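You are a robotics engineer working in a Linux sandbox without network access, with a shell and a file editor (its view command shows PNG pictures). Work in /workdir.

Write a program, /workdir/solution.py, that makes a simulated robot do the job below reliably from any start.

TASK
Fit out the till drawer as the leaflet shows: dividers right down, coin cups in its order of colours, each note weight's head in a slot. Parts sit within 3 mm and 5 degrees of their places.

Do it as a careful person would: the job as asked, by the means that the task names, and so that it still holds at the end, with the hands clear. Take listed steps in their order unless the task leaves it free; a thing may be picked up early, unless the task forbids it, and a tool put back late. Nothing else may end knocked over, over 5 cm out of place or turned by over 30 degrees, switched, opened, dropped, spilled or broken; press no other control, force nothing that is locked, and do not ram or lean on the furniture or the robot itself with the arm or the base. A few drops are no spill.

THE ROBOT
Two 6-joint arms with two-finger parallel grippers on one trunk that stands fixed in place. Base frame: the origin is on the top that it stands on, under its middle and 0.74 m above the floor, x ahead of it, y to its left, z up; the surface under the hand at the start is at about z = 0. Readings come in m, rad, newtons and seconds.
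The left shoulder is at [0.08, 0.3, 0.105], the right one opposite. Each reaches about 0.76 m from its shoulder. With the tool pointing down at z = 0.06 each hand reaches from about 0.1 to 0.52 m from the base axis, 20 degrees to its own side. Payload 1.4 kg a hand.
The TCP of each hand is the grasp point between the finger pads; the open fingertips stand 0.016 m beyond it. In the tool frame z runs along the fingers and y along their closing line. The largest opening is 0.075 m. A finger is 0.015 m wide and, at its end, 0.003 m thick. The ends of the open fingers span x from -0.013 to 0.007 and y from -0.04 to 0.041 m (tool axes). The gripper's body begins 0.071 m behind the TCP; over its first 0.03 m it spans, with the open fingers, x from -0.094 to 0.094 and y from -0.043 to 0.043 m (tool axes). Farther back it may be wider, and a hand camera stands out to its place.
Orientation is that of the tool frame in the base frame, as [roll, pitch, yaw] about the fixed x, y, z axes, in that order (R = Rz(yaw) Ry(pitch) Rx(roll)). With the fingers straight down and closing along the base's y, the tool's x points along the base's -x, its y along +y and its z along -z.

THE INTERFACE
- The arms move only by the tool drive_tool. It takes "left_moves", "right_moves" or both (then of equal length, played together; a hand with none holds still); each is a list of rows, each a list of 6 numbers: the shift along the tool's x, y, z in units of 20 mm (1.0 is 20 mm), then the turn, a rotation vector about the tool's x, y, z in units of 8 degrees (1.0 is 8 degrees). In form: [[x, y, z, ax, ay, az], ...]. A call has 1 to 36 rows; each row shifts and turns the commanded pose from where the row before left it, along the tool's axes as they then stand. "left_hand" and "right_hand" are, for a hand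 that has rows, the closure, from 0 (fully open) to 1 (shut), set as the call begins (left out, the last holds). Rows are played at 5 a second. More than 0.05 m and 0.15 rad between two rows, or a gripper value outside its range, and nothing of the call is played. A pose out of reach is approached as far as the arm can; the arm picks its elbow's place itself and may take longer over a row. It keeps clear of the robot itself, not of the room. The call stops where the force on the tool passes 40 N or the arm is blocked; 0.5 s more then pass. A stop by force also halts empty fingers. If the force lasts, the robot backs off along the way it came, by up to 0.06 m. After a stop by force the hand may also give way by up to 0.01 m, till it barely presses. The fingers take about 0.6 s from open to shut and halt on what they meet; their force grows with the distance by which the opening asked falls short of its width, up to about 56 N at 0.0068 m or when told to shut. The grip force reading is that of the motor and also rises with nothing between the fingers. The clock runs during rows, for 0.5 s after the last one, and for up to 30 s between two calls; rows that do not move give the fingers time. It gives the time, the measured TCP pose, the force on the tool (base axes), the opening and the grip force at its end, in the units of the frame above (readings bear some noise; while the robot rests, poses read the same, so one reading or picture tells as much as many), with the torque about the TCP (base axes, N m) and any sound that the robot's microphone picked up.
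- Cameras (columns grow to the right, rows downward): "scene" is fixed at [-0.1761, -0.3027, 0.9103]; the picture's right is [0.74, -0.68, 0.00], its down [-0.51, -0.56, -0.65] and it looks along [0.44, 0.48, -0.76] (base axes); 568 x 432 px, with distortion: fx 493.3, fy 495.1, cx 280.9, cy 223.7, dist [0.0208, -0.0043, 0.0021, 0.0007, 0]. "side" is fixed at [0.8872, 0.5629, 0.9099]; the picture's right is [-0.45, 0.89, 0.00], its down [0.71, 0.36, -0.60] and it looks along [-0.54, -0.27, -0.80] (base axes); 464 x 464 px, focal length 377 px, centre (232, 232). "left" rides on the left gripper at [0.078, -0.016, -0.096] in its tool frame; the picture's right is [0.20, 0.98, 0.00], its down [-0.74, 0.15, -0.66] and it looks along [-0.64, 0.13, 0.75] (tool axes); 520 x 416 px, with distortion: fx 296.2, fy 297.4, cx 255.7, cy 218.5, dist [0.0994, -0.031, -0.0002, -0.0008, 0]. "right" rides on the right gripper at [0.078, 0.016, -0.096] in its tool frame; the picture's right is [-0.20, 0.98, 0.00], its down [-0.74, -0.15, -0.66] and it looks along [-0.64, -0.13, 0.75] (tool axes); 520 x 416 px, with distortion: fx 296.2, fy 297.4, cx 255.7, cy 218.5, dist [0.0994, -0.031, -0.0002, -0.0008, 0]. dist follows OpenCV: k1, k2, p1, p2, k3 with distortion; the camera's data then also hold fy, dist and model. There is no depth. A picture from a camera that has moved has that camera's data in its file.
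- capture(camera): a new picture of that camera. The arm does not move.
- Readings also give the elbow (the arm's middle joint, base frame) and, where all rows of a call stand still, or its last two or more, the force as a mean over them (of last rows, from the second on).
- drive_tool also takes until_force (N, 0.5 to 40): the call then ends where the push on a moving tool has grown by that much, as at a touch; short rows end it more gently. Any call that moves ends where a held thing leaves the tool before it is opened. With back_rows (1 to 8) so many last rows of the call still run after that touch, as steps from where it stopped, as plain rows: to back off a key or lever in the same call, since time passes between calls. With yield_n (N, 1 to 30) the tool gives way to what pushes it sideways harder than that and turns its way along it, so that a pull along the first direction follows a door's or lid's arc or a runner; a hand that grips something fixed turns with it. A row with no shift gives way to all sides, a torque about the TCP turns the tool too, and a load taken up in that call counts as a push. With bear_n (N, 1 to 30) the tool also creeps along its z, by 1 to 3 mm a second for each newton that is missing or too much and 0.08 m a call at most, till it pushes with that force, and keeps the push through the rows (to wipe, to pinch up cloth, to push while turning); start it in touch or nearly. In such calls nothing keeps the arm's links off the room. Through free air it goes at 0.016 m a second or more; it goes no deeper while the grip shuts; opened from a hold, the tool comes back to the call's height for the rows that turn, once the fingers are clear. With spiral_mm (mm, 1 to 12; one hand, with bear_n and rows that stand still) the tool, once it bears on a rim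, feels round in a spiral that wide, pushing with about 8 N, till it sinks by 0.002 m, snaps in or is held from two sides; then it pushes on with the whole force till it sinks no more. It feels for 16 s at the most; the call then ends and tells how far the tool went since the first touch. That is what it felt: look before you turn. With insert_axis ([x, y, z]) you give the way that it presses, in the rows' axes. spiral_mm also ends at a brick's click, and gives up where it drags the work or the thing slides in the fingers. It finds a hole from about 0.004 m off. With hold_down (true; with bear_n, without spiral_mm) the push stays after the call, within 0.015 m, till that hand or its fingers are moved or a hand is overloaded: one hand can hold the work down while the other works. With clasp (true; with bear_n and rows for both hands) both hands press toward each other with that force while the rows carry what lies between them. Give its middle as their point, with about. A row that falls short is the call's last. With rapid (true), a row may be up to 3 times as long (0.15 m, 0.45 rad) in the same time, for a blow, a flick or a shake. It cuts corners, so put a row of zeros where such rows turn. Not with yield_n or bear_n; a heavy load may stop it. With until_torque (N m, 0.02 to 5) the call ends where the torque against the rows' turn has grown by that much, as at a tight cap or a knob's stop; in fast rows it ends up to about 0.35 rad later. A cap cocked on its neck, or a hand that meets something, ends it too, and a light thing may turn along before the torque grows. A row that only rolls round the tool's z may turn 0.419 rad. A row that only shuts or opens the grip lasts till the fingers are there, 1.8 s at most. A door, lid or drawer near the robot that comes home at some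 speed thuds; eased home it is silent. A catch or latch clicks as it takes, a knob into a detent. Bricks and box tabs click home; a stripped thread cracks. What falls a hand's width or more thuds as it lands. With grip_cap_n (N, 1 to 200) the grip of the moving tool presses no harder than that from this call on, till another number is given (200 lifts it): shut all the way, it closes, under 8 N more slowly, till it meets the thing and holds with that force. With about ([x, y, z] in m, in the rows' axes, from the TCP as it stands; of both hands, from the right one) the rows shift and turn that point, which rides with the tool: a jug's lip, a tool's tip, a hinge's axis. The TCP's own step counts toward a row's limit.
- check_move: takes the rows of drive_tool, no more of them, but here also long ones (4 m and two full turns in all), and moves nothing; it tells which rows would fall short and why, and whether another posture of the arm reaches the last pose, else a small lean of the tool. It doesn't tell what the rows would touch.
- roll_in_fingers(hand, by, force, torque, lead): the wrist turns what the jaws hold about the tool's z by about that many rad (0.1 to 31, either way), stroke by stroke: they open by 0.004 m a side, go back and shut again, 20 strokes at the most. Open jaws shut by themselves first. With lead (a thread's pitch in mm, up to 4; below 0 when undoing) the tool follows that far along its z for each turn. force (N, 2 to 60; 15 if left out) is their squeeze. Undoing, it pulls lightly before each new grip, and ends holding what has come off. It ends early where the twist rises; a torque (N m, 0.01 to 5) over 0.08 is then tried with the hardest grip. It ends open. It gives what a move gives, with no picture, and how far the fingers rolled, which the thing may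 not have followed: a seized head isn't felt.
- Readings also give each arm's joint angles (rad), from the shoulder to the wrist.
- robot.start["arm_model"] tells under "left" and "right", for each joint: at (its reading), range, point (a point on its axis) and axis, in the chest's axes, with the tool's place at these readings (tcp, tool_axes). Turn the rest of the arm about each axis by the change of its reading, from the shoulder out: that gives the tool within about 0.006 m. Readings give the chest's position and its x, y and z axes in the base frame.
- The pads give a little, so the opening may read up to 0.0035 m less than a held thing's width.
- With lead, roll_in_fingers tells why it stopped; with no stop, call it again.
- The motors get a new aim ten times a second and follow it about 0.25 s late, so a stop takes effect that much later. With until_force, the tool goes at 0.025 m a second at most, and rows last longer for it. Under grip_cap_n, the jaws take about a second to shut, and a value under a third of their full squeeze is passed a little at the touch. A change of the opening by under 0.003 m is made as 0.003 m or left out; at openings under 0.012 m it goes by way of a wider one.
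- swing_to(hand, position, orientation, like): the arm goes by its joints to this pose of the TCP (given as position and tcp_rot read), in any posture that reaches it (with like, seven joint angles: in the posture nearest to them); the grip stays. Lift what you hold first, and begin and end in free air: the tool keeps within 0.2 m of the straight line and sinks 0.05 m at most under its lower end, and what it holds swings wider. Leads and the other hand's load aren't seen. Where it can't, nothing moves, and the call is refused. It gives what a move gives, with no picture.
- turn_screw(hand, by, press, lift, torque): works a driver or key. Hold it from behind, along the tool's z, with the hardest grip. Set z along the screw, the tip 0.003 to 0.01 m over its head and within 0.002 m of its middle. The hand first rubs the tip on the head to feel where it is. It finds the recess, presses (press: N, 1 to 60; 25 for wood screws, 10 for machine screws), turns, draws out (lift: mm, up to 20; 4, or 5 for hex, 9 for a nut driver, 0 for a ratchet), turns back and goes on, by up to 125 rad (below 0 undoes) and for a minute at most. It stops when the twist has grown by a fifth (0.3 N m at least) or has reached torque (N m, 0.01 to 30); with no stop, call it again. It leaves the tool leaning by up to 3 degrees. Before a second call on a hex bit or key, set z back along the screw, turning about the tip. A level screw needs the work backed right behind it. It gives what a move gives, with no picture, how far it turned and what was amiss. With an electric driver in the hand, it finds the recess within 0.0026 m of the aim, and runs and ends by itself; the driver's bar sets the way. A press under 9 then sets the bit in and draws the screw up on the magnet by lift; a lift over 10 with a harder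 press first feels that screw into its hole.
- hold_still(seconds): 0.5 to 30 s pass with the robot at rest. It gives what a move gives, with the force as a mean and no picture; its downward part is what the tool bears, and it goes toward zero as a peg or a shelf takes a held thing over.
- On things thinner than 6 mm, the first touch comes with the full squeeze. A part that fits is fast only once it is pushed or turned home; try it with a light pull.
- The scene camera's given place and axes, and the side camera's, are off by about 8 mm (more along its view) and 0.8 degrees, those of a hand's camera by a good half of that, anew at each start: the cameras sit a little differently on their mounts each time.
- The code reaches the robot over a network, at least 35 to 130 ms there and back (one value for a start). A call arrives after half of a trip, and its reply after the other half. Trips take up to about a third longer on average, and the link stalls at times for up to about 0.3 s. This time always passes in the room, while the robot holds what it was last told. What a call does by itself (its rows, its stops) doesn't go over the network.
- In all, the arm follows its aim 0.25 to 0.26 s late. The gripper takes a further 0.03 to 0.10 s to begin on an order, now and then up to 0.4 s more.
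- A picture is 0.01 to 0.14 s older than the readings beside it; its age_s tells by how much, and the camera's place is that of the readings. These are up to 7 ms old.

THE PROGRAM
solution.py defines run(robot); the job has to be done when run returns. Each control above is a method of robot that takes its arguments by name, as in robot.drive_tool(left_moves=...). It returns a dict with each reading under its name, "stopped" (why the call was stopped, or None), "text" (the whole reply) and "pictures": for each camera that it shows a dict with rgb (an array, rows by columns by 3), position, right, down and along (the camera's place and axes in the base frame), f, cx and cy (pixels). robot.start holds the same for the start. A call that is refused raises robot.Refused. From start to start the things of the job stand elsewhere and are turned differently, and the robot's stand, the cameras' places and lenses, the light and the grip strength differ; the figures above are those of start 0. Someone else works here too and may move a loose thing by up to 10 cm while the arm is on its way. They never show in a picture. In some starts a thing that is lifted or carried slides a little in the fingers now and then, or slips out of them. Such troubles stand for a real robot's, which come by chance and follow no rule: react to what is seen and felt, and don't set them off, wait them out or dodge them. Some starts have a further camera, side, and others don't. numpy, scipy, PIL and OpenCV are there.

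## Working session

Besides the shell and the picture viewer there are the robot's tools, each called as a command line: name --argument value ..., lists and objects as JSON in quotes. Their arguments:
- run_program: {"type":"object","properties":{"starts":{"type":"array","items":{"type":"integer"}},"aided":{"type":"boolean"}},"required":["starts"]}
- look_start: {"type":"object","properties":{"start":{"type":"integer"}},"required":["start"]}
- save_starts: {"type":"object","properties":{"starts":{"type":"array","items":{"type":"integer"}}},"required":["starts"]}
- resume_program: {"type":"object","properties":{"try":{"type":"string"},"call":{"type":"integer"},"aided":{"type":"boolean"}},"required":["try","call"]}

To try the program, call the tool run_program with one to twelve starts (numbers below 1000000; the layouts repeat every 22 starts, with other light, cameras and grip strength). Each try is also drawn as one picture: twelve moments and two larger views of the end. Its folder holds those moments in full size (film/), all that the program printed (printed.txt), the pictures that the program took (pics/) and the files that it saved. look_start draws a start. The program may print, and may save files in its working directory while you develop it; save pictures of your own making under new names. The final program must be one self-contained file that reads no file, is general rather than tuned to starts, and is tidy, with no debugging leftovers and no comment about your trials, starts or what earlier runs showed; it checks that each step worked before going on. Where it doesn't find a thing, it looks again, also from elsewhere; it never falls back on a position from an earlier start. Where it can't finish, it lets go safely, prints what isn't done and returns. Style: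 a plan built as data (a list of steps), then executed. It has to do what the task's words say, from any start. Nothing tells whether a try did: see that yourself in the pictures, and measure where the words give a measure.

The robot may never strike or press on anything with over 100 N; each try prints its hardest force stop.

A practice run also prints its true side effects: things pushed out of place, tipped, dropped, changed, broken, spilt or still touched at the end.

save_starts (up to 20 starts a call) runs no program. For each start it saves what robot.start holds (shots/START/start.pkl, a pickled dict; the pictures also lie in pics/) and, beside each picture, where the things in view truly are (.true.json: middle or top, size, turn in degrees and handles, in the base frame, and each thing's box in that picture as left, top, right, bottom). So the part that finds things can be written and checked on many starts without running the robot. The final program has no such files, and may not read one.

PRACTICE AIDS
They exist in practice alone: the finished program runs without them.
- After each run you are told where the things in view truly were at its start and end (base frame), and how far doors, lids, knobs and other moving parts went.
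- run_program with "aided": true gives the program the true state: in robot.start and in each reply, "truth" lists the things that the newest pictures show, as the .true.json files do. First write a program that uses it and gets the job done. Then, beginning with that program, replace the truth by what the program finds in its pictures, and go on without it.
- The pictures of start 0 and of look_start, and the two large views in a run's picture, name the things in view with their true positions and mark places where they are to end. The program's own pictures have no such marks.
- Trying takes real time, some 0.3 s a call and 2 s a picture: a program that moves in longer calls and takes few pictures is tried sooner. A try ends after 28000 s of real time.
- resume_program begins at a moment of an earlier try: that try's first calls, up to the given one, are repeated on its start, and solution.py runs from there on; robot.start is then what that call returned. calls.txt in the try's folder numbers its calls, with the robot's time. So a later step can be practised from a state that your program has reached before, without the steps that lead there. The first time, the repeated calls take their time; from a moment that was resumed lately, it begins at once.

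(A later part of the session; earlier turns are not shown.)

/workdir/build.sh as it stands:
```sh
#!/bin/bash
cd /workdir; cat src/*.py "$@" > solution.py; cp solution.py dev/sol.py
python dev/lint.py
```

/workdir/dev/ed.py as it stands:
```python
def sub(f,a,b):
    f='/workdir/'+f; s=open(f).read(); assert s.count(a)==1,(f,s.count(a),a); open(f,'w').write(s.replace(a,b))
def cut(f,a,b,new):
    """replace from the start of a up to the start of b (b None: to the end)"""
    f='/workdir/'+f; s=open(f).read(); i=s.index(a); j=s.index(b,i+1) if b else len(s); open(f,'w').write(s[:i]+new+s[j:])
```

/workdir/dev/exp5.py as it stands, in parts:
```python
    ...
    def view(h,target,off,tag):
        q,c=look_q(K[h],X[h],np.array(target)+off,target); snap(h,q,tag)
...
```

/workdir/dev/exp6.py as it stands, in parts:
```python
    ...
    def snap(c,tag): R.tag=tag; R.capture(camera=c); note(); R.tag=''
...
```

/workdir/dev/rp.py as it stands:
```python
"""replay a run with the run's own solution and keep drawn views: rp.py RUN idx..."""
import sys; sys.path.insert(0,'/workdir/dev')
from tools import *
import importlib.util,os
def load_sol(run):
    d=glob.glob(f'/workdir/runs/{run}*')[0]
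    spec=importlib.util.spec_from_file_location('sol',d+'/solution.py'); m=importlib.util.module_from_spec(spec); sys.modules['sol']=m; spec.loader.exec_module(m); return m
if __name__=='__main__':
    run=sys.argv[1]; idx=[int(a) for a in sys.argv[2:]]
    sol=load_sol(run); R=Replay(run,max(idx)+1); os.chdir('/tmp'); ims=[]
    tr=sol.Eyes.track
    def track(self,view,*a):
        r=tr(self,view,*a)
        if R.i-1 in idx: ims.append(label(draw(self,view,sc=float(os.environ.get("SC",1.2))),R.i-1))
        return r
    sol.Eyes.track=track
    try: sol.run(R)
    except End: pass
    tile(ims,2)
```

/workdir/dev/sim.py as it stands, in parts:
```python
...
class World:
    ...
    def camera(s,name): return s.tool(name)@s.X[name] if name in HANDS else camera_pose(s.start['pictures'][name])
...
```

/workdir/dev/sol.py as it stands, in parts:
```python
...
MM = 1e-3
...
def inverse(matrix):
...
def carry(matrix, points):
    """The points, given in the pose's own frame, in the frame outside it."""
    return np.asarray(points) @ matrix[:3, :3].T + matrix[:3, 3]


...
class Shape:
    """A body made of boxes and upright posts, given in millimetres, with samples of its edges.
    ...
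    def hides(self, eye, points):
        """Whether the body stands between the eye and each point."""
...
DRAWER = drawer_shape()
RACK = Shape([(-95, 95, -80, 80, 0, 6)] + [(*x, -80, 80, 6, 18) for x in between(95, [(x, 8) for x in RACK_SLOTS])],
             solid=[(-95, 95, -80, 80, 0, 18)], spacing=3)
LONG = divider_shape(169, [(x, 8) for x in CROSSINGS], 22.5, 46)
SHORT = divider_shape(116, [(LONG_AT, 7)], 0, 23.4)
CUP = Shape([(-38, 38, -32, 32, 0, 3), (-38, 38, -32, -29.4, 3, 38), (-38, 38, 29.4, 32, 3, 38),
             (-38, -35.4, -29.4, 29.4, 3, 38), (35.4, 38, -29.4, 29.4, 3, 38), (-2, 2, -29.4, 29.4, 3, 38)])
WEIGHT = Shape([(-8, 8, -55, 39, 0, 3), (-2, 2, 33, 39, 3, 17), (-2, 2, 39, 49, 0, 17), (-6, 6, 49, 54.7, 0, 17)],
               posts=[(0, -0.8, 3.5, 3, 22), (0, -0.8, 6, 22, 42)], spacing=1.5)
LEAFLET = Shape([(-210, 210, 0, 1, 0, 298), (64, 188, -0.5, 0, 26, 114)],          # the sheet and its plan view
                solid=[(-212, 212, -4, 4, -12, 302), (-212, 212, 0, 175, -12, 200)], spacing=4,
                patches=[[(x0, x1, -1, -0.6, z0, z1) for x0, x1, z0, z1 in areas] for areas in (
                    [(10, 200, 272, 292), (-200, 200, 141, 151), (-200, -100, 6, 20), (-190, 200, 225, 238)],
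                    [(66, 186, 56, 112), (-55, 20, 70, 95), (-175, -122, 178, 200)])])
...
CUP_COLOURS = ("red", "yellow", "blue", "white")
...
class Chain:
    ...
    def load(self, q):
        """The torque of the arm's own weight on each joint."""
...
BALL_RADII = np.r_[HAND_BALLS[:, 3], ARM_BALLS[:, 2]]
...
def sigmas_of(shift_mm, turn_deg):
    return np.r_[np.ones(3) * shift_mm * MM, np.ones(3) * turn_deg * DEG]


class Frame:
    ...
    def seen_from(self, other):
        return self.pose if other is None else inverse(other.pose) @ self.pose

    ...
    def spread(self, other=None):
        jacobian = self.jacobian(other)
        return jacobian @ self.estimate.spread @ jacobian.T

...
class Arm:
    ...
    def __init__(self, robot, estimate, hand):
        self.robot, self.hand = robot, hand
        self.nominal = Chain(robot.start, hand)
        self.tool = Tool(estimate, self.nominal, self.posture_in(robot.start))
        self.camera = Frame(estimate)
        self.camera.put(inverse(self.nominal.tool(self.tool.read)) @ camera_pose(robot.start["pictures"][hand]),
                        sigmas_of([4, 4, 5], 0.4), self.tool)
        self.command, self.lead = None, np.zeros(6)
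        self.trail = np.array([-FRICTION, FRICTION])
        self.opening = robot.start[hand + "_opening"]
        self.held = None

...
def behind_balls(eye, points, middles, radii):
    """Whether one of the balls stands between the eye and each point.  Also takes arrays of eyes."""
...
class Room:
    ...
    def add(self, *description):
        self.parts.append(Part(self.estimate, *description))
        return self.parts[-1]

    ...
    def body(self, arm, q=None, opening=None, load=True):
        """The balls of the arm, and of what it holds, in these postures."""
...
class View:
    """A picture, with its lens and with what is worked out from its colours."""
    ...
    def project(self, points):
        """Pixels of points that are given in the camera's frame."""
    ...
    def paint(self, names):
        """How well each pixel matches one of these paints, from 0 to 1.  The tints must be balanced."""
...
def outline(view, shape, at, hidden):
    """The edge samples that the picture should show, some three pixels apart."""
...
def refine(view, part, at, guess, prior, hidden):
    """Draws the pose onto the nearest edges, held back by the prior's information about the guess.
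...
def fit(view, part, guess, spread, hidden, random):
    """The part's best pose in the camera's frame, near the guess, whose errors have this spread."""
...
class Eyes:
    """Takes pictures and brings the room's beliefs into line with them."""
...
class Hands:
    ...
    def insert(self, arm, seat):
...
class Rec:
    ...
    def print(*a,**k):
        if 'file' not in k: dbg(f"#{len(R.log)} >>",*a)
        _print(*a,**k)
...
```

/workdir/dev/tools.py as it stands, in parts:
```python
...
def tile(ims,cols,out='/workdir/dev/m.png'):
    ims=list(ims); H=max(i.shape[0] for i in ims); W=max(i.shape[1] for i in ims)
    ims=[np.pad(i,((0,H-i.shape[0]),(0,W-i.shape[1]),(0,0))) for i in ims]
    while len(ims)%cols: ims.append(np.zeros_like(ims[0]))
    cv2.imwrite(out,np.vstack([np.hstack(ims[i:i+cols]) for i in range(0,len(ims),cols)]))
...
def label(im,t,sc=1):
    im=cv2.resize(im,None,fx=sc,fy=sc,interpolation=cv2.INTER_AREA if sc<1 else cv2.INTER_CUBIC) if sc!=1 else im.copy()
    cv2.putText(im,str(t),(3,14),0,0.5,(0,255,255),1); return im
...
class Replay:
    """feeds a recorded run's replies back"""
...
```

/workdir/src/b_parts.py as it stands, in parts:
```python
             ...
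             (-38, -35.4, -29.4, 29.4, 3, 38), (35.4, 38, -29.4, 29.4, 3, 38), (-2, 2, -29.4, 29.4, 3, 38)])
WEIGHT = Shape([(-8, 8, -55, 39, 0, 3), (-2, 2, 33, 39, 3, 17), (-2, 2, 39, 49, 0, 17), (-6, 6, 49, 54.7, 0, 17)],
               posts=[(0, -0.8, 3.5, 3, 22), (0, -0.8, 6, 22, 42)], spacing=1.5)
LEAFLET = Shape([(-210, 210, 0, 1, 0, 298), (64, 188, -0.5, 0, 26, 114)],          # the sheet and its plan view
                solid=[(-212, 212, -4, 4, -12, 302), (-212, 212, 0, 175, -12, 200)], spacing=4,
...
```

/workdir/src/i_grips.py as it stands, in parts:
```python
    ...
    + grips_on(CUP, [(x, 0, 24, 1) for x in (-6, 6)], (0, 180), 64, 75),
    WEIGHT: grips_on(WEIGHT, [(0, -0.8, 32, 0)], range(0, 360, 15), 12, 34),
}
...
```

```bash
cd /workdir && sed -n '/#413 PICK/,/#526 PICK/p' runs/023_start10/dbg.txt | cut -c1-130; cat > dev/snap.py <<'E'
"""snap.py RUN: replays a run and stores, for every tracked view, what is needed to refit it -> /tmp/snap_RUN.pkl"""
import sys; sys.path.insert(0,'/workdir/dev')
from rp import *
run=sys.argv[1]
sol=load_sol(run); R=Replay(run); os.chdir('/tmp'); out={}
ms=sol.Eyes.measure; tr=sol.Eyes.track; cur=[]
def measure(self,view,part):
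    g,s=part.seen_from(view.camera),part.spread(view.camera); f=ms(self,view,part)
    cur.append(dict(k=self.room.parts.index(part),guess=g,spread=s,fit=tuple(f))); return f
def track(self,view,*a):
    cur.clear(); r=tr(self,view,*a); room=self.room; e=R.log[R.i-1]
    pic=e['reply']['pictures'][e['args']['camera']]; back=sol.inverse(view.camera.pose)
    out[R.i-1]=dict(cam=e['args']['camera'],tints=(view.tints-sol.View(pic,None).tints)[0,0],camera=view.camera.pose,meas=list(cur),watched=bool(a),
        poses={k:q.seen_from(view.camera) for k,q in enumerate(room.parts) if q.known},held=[room.parts.index(x.held) for x in room.arms.values() if x.held],
        balls=sol.carry(back,np.vstack([room.body(arm,load=False)[0] for arm in room.arms.values()])))
    return r
sol.Eyes.track=track; sol.Eyes.measure=measure
try: sol.run(R)
except End: pass
pickle.dump(out,open(f'/workdir/dev/snap_{run}.pkl','wb')); print(len(out))
E
export OMP_NUM_THREADS=1 OPENBLAS_NUM_THREADS=1; time ( (python dev/snap.py 023_start0 | tail -1) & (python dev/snap.py 023_start10 | tail -1); wait )
```

```text
#413 PICK note weight left cost 0.9 final True spot [0.0 -0.8 32.0] lean -16 t=1047
   at grip [-0.7 -0.3 -1.7][0.1 -0.0 0.1] n51 n50 opening 12.1
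#427 [303.3 413.5 85.1][1.5 -1.2 -6.3] d67 n43 d65 n56
#430 hov [3.7 0.9 -13.9][2.4 1.0 -10.2] r-3 h-10,7,-4,1 F1 T52/54 d64 n59 d60 n61
#433 hov [1.1 -0.7 -1.6][0.5 -0.7 -0.9] r-1 h-10,6,-5,1 F0 T59/64 d66 n60 d60 n56
#436 hov [-0.1 -1.9 -1.7][-0.2 -1.9 -1.3] r-0 h-11,6,-5,1 F1 T58/64 d67 n58 d62 n57
#439 hov [0.3 0.5 0.5][0.1 0.5 0.5] r-0 h-11,6,-6,1 F1 T60/67 d67 n55 d61 n57
#442 go1 [-0.6 -0.2 43.5][-0.7 -0.2 43.3] r0 h-11,7,-5,1 F4 T46/53 d65 n54 d58 n60
#445 go1 [9.4 13.2 17.3][16.7 15.1 3.8] r13 h-23,23,15,-4 F13 T-1/48 d67 n44 d63 n19
#448 up [11.9 11.2 98.6][21.7 16.5 75.7] r23 h-17,23,28,-4 F-4 T65/113 d65 n51 d64 n35
#448 >> the note weights: the note weight cannot be fitted with this grip; trying again
   set down at [180.0 -0.6 0.0][0.0 0.0 0.0]
#454 [183.9 -2.2 109.5][12.3 -13.1 1.8] d70 n44 d82 n77
#457 [187.3 5.3 7.4][-0.6 -0.3 0.9] d64 n61 d0 n69
#460 [184.5 2.1 6.9][-1.0 -0.0 -0.1] d65 n64 d0 n71
#463 [184.0 4.6 -0.7][-0.7 0.2 0.0] d66 n65 d0 n73
#468 LEFT [183.7 2.6 -1.1][-0.1 0.0 -0.1] d64 n58 d71 n58
#468 PICK note weight left cost 1.0 final True spot [0.0 -0.8 32.0] lean -8 t=1167
   at grip [-1.4 -1.0 -1.8][1.0 -0.4 -0.5] n53 n52 opening 12.1
#481 [306.1 412.5 92.9][0.5 -1.2 -8.3] d67 n45 d80 n46
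#484 hov [3.9 -2.9 0.1][4.7 -2.9 0.5] r-0 h2,1,0,1 F1 T57/57 d62 n45 d78 n46
#487 hov [3.2 -3.3 -0.9][4.1 -3.3 -1.8] r1 h-3,1,-5,1 F0 T55/56 d63 n46 d76 n55
#490 hov [-2.7 -0.6 0.9][-2.3 -0.6 0.6] r0 h-3,1,-6,1 F0 T56/58 d61 n51 d77 n50
#493 hov [0.9 0.3 0.2][1.1 0.3 0.0] r0 h-3,1,-6,1 F1 T55/58 d63 n50 d76 n47
#496 hov [-0.8 0.5 -1.4][-0.8 0.5 -1.5] r0 h-3,1,-7,1 F0 T53/56 d63 n50 d78 n48
#499 go1 [1.0 -0.1 42.8][1.0 -0.1 42.6] r0 h-3,1,-7,1 F1 T40/43 d59 n52 d78 n56
#502 go1 [1.5 -0.1 9.1][0.8 -0.1 8.6] r0 h-3,1,-8,1 F6 T7/9 d58 n35 d72 n41
#505 go1 [1.7 0.0 8.9][2.0 0.0 7.8] r1 h-3,1,-9,1 F1 T6/9 d58 n37 d72 n56
#508 go1 [1.9 -0.0 8.4][2.2 -0.0 7.7] r1 h-3,1,-9,1 F5 T6/9 d59 n38 d72 n56
#511 go1 [1.5 -0.1 8.3][1.9 -0.1 7.5] r1 h-3,1,-9,1 F6 T6/8 d58 n38 d72 n53
#514 go1 [4.9 -0.1 4.1][3.5 -0.1 4.8] r-1 h-1,4,-4,3 F8 T5/7 d58 n37 d72 n61
#519 LEFT [4.2 -0.2 0.2][-0.1 -0.5 -1.3] d67 n31 d81 n38
#519 locate note weight -> #523 [304.2 415.4 9.1][-1.1 -0.7 -7.4]
#523 locate note weight -> #526 [493.9 60.3 0.0][-0.0 0.1 -59.4]
#526 PICK note weight left cost 1.5 final True spot [0.0 -0.8 32.0] lean -24 t=1294
325
345
real	3m54.506s
user	7m20.316s
sys	0m3.773s
```

```bash
cd /workdir && cat > dev/sv.py <<'E'
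"""offline views from snapshots. sv.py RUN part_index idx... draws crops around the part"""
import sys; sys.path.insert(0,'/workdir/dev')
from tools import *
import sol, os
from sol import *
SH=[DRAWER,RACK,LEAFLET,LONG,SHORT,SHORT,SHORT]+[CUP]*4+[WEIGHT]*4
PA=['green wood','birch','white wood']+['walnut']*4+list(CUP_COLOURS)+['brass']*4
class P:
    def __init__(s,k): s.shape,s.paint=SH[k],PA[k]
class Run:
    def __init__(s,run):
        s.snap=pickle.load(open(f'/workdir/dev/snap_{run}.pkl','rb')); s.st,s.log=pickle.load(open(glob.glob(f'/workdir/runs/{run}*/log.pkl')[0],'rb'))
    def view(s,i):
        r=s.snap[i]; p=dict(s.log[i]['reply']['pictures'][r['cam']]); p['rgb']=cv2.imdecode(p['rgb'],1); v=View(p,None); v.tints+=r['tints']; return v
    def hider(s,i,k):
        r=s.snap[i]; keep=np.linalg.norm(r['balls'],axis=1)>0.055; radii=np.tile(BALL_RADII,2)
        def hidden(pts):
            out=behind_balls(np.zeros(3),pts,r['balls'][keep],radii[keep]+MM)
            for j,T in r['poses'].items():
                if j!=k and len(pts) and np.linalg.norm(T[:3,3]-pts[0])<0.45:
                    into=inverse(T); out|=SH[j].hides(into[:3,3],np.maximum(carry(into,pts),(-1,-1,SH[j].floor)))
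            return out
        return hidden
    def crop(s,i,k,T=None,size=380,dots=True):
        v=s.view(i); T=s.snap[i]['poses'][k] if T is None else T
        px=np.clip(v.project(carry(T,SH[k].corners)),0,v.size); c=(px.min(0)+px.max(0))/2; w=max(np.ptp(px,axis=0).max()*1.15,60); sc=size/w
        M=np.array([[sc,0,size/2-sc*c[0]],[0,sc,size/2-sc*c[1]]]); im=cv2.warpAffine(np.clip(v.image[...,::-1]*255,0,255).astype(np.uint8),M,(size,size),flags=cv2.INTER_CUBIC)
        if dots:
            L=outline(v,SH[k],T,s.hider(i,k))
            for q,w in zip(L.pixels,L.inward): cv2.circle(im,tuple(np.round((M@[*q,1])*8).astype(int)),7,(0,255,0) if w else (255,0,255),-1,cv2.LINE_AA,3)
        sc=[m['fit'][2] for m in s.snap[i]['meas'] if m['k']==k]
        return label(im,f"{i} {s.snap[i]['cam'][0]} "+' '.join(f'{x*100:.0f}' for x in sc))
if __name__=='__main__':
    R=Run(sys.argv[1]); ims=[]
    for i in map(int,sys.argv[3:]):
        k=int(sys.argv[2]) if sys.argv[2]!='-' else R.snap[i]['meas'][-1]['k']; ims.append(R.crop(i,k))
    tile(ims,4)
E
python dev/sv.py 023_start10 - 417 419 425 426 437 438 440 441 497 498 517 518
```

```text
Traceback (most recent call last):
  File "/workdir/dev/sv.py", line 36, in <module>
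    k=int(sys.argv[2]) if sys.argv[2]!='-' else R.snap[i]['meas'][-1]['k']; ims.append(R.crop(i,k))
                                                ~~~~~~^^^
KeyError: 417
```

```bash
cd /workdir && python - <<'E'
import pickle
s=pickle.load(open('dev/snap_023_start10.pkl','rb')); print([i for i in s if 410<i<430])
E
python dev/sv.py 023_start10 - 416 418 425 426 437 438 440 441 497 498 517 518
```

```text
[412, 414, 416, 418, 425, 426, 428, 429]
```

View /workdir/dev/m.png

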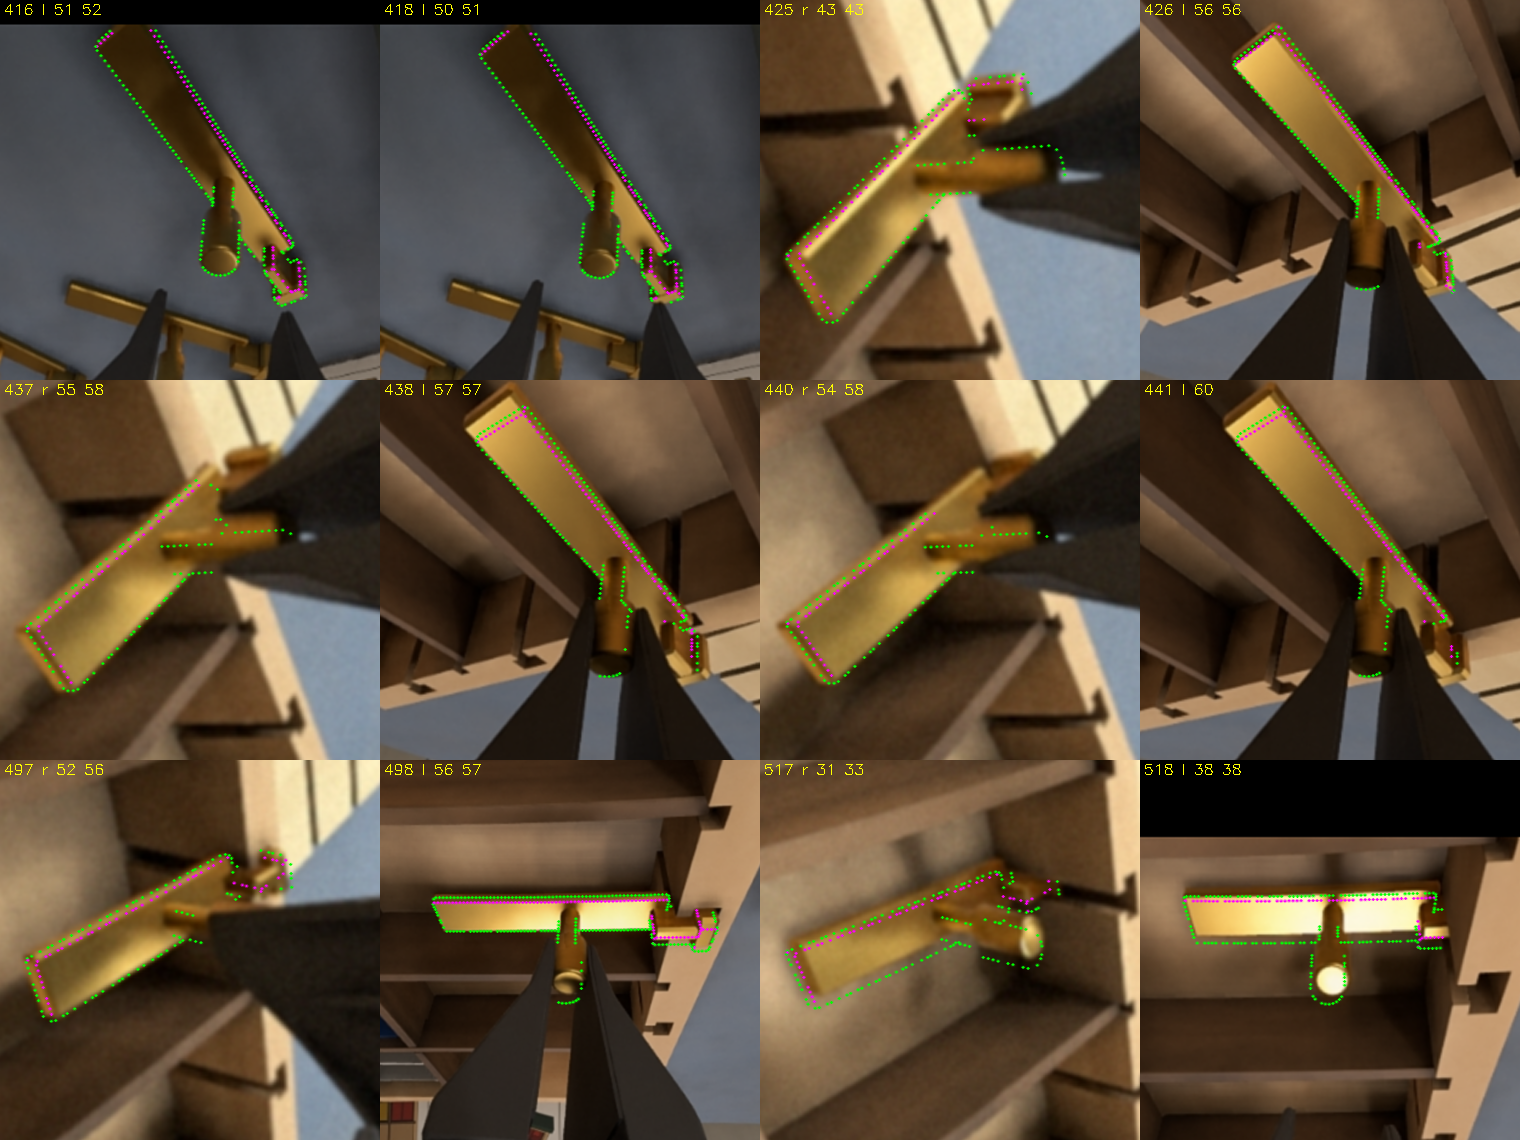

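```bash
cd /workdir && cat > dev/t.py <<'E'
import sys; sys.path.insert(0,'/workdir/dev')
from sv import *
c=[]
for run in ('023_start0','023_start10'):
    R=Run(run)
    for i,r in R.snap.items():
        for k in range(11,15):
            if k in r['poses'] and k not in r['held'] and any(m['k']==k and m['fit'][4]>0.85 for m in r['meas']):
                T=r['poses'][k]; eye=inverse(T)[:3,3]; d=np.linalg.norm(eye)
                if d<0.27: c.append((R,run,i,k,d,np.degrees(np.arctan2(eye[1],eye[0])),np.degrees(np.arcsin(eye[2]/d))))
seen=set(); ims=[]
for R,run,i,k,d,az,el in sorted(c,key=lambda x:x[4]):
    key=(round(az/45),el>48)
    if key in seen: continue
    seen.add(key); im=R.crop(i,k,dots=False,size=500); cv2.putText(im,f'{run[4:]} k{k} d{d:.2f} az{az:.0f} el{el:.0f}',(3,32),0,0.5,(0,255,255),1); ims.append(im)
print(len(ims)); tile(ims[:9],3)
E
python dev/t.py
```

```text
9
```

View /workdir/dev/m.png

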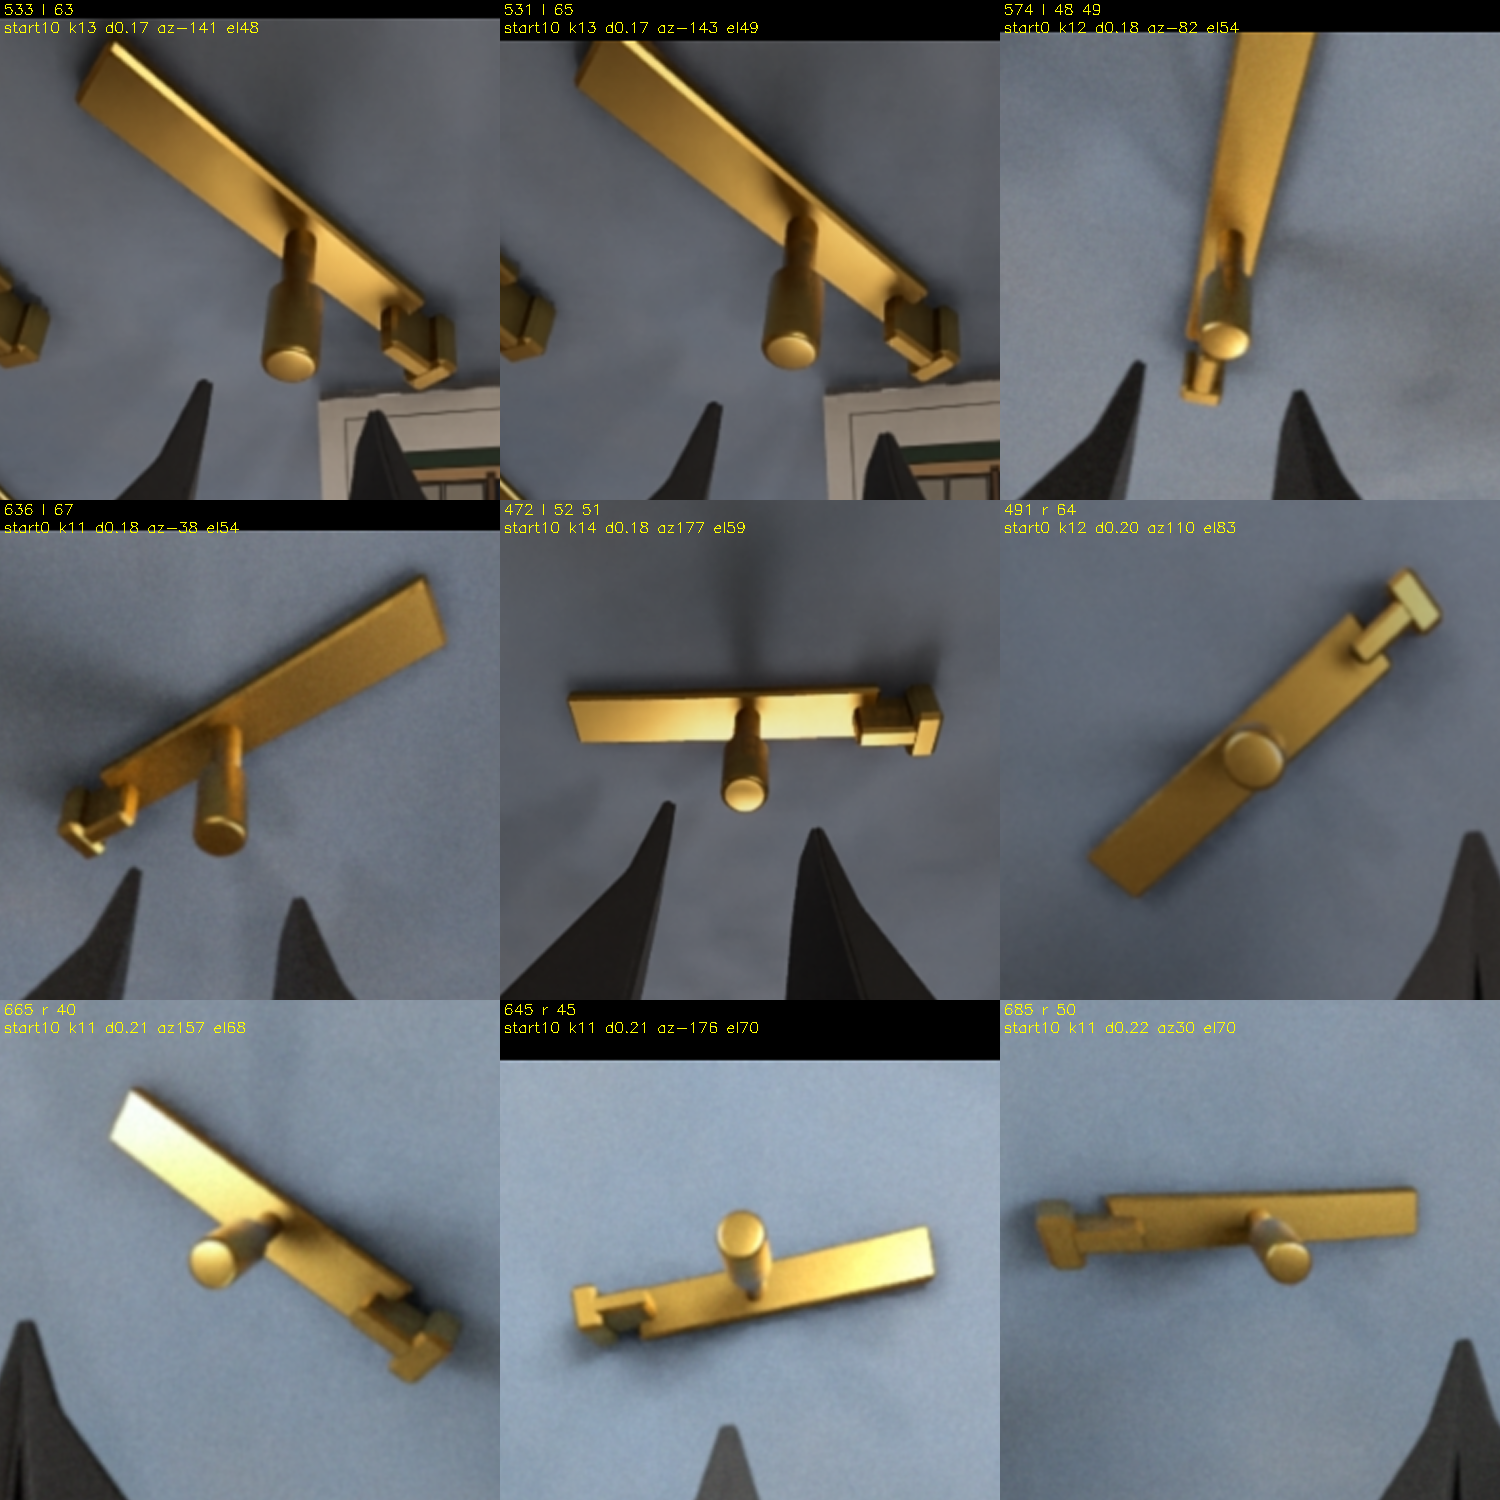

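```bash
cd /workdir && cat > dev/wfit.py <<'E'
import sys; sys.path.insert(0,'/workdir/dev')
from sv import *
V=[]
for run in ('023_start0','023_start10'):
    R=Run(run); seen=set()
    for i,r in R.snap.items():
        for k in range(11,15):
            if k in r['poses'] and k not in r['held'] and any(m['k']==k and m['fit'][4]>0.8 and m['fit'][2]>0.38 for m in r['meas']):
                T=r['poses'][k]; eye=inverse(T)[:3,3]; d=np.linalg.norm(eye); key=tuple(np.round(eye/0.04))
                if d<0.33 and (r['camera']@T)[2,3]<0.003 and key not in seen:
                    seen.add(key); v=R.view(i); v.paint('brass'); v.grain=v.tints=None; V.append((v,T,R.hider(i,k)))
print(len(V))
p0=dict(a=8,t=3,y0=-55,y1=39,nw=2,n0=33,nh=17,h0=49,h1=54.7,hw=6,hh=17,hz=0,ky=-0.8,pr=3.5,kr=6,kz=22,top=42)
def shape(p):
    g=type('G',(),p)
    return Shape([(-g.a,g.a,g.y0,g.y1,0,g.t),(-g.nw,g.nw,g.n0,g.y1,g.t,g.nh),(-g.nw,g.nw,g.y1,g.h0,g.hz,g.nh),(-g.hw,g.hw,g.h0,g.h1,g.hz,g.hh)],
       posts=[(0,g.ky,g.pr,g.t,g.kz),(0,g.ky,g.kr,g.kz,g.top)],spacing=1.5)
prior=np.diag(1/sigmas_of([3,3,3],[0.7,0.7,2])**2)
def ev(p,keep=False):
    q=P(11); q.shape=shape(p); s=[]
    for n,(v,T,h) in enumerate(V):
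        f=refine(v,q,C[n],T,prior,h); s.append(f.score)
        if keep: C[n]=f.pose
    return np.mean(s)
C=[T for v,T,h in V]; p=dict(p0); best=ev(p,True); print(best)
for step in (1.0,0.5,0.5):
    for k in p:
        if k in('y0',): continue
        d=np.array([-2,-1,0,1,2])*step*(2 if k in('nh','hh','kz','n0') else 0.5 if k in('a','nw','kr','pr') else 1)
        s=np.array([ev({**p,k:p[k]+x}) if x else best for x in d]); c=np.polyfit(d,s,2)
        x=np.clip(-c[1]/2/c[0],d[max(s.argmax()-1,0)],d[min(s.argmax()+1,4)]) if c[0]<0 else d[s.argmax()]
        p[k]=round(float(p[k]+x),2); best=ev(p,True)
    print(round(best,3),p,flush=True)
E
export OMP_NUM_THREADS=1 OPENBLAS_NUM_THREADS=1; time timeout 570 python dev/wfit.py
```

```text
37
0.5720114943055516
0.634 {'a': 7.42, 't': 5.0, 'y0': -55, 'y1': 38.64, 'nw': 2.2, 'n0': 33.99, 'nh': 17.1, 'h0': 48.0, 'h1': 54.77, 'hw': 5.86, 'hh': 16.94, 'hz': -0.01, 'ky': 0.15, 'pr': 3.51, 'kr': 5.96, 'kz': 20.6, 'top': 41.36}
0.638 {'a': 7.35, 't': 5.15, 'y0': -55, 'y1': 38.67, 'nw': 2.1, 'n0': 33.7, 'nh': 17.47, 'h0': 49.0, 'h1': 54.74, 'hw': 6.05, 'hh': 17.61, 'hz': -0.33, 'ky': 0.07, 'pr': 3.5, 'kr': 6.12, 'kz': 20.85, 'top': 41.3}
0.637 {'a': 7.35, 't': 5.28, 'y0': -55, 'y1': 38.75, 'nw': 2.05, 'n0': 33.55, 'nh': 17.82, 'h0': 48.95, 'h1': 54.65, 'hw': 6.15, 'hh': 17.61, 'hz': 0.17, 'ky': -0.1, 'pr': 3.67, 'kr': 6.17, 'kz': 22.85, 'top': 41.51}
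real	1m36.526s
user	1m34.395s
sys	0m0.244s
```

```bash
cd /workdir && cat > /tmp/e.py <<'E'
import sys; sys.path.insert(0,'/workdir/dev')
from ed import *
cut('src/b_parts.py','WEIGHT = Shape(','LEAFLET = Shape','''WEIGHT = Shape([(-7.4, 7.4, -54.8, 38.7, 0, 5.1), (-2, 2, 33.7, 38.7, 5.1, 17.5), (-2, 2, 38.7, 49, 0, 17.5),
                (-6, 6, 49, 54.7, 0, 17.5)], posts=[(0, 0, 3.5, 5.1, 21.5), (0, 0, 6, 21.5, 41.5)], spacing=1.5)
''')
sub('src/i_grips.py','[(0, -0.8, 32, 0)]','[(0, 0, 32, 0)]')
E
python /tmp/e.py; ./build.sh dev/rec.py dev/inst.py; cat > dev/t.py <<'E'
import sys; sys.path.insert(0,'/workdir/dev')
from sv import *
R=Run('023_start10'); ims=[]; rng=np.random.default_rng(0)
print([i for i in R.snap if 278<i<290 or 608<i<620])
for i in (282,613,617):
    m=R.snap[i]['meas'][0]; v=R.view(i); f=fit(v,P(m['k']),m['guess'],m['spread'],R.hider(i,m['k']),rng); print(i,[np.round(x['fit'][2:],2) for x in R.snap[i]['meas']],np.round(f[2:],2))
    im=(v.image[...,::-1]*255).astype(np.uint8).copy()
    for q in outline(v,SH[m['k']],m['guess'],R.hider(i,m['k'])).pixels: cv2.circle(im,tuple(q.round().astype(int)),0,(0,255,0),-1)
    ims.append(im)
tile(ims,3)
E
python dev/t.py
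```

```text
[280, 282, 284, 286, 288, 609, 611, 613, 615, 617, 619]
282 [array([   0.03, 1014.  ,    0.88,    0.  ]), array([  0.16, 813.  ,   0.74,   0.06])] [   0.03 1002.      0.87    0.01]
613 [array([0, 0, 0, 0]), array([0, 0, 0, 0]), array([0, 0, 0, 0]), array([  0.51, 627.  ,   1.  ,   0.41]), array([0, 0, 0, 0]), array([0, 0, 0, 0]), array([0, 0, 0, 0]), array([0, 0, 0, 0]), array([0, 0, 0, 0]), array([0, 0, 0, 0]), array([0, 0, 0, 0]), array([0, 0, 0, 0]), array([0, 0, 0, 0]), array([0, 0, 0, 0]), array([0, 0, 0, 0])] [0 0 0 0]
617 [array([0, 0, 0, 0]), array([0, 0, 0, 0]), array([0, 0, 0, 0]), array([  0.54, 333.  ,   0.71,   0.47]), array([0, 0, 0, 0]), array([0, 0, 0, 0]), array([0, 0, 0, 0]), array([0, 0, 0, 0]), array([0, 0, 0, 0]), array([0, 0, 0, 0]), array([0, 0, 0, 0]), array([0, 0, 0, 0]), array([0, 0, 0, 0]), array([0, 0, 0, 0]), array([0, 0, 0, 0])] [0 0 0 0]
```

```bash
cd /workdir && sed -i 's/(282,613,617)/(282,611,284)/; s/m=R.snap\[i\]\[.meas.\]\[0\]/m=max(R.snap[i]["meas"],key=lambda m:(m["k"]>6)*m["fit"][3])/; s/\[np.round(x\[.fit.\]\[2:\],2) for x in R.snap\[i\]\[.meas.\]\]/np.round(m["fit"][2:],2)/' dev/t.py && python dev/t.py
```

```text
[280, 282, 284, 286, 288, 609, 611, 613, 615, 617, 619]
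282 [   0.03 1014.      0.88    0.  ] [   0.03 1002.      0.87    0.01]
611 [  0.48 228.     0.23   0.26] [  0.53 228.     0.24   0.43]
284 [  0.01 891.     0.92   0.  ] [  0.01 891.     0.92   0.  ]
```

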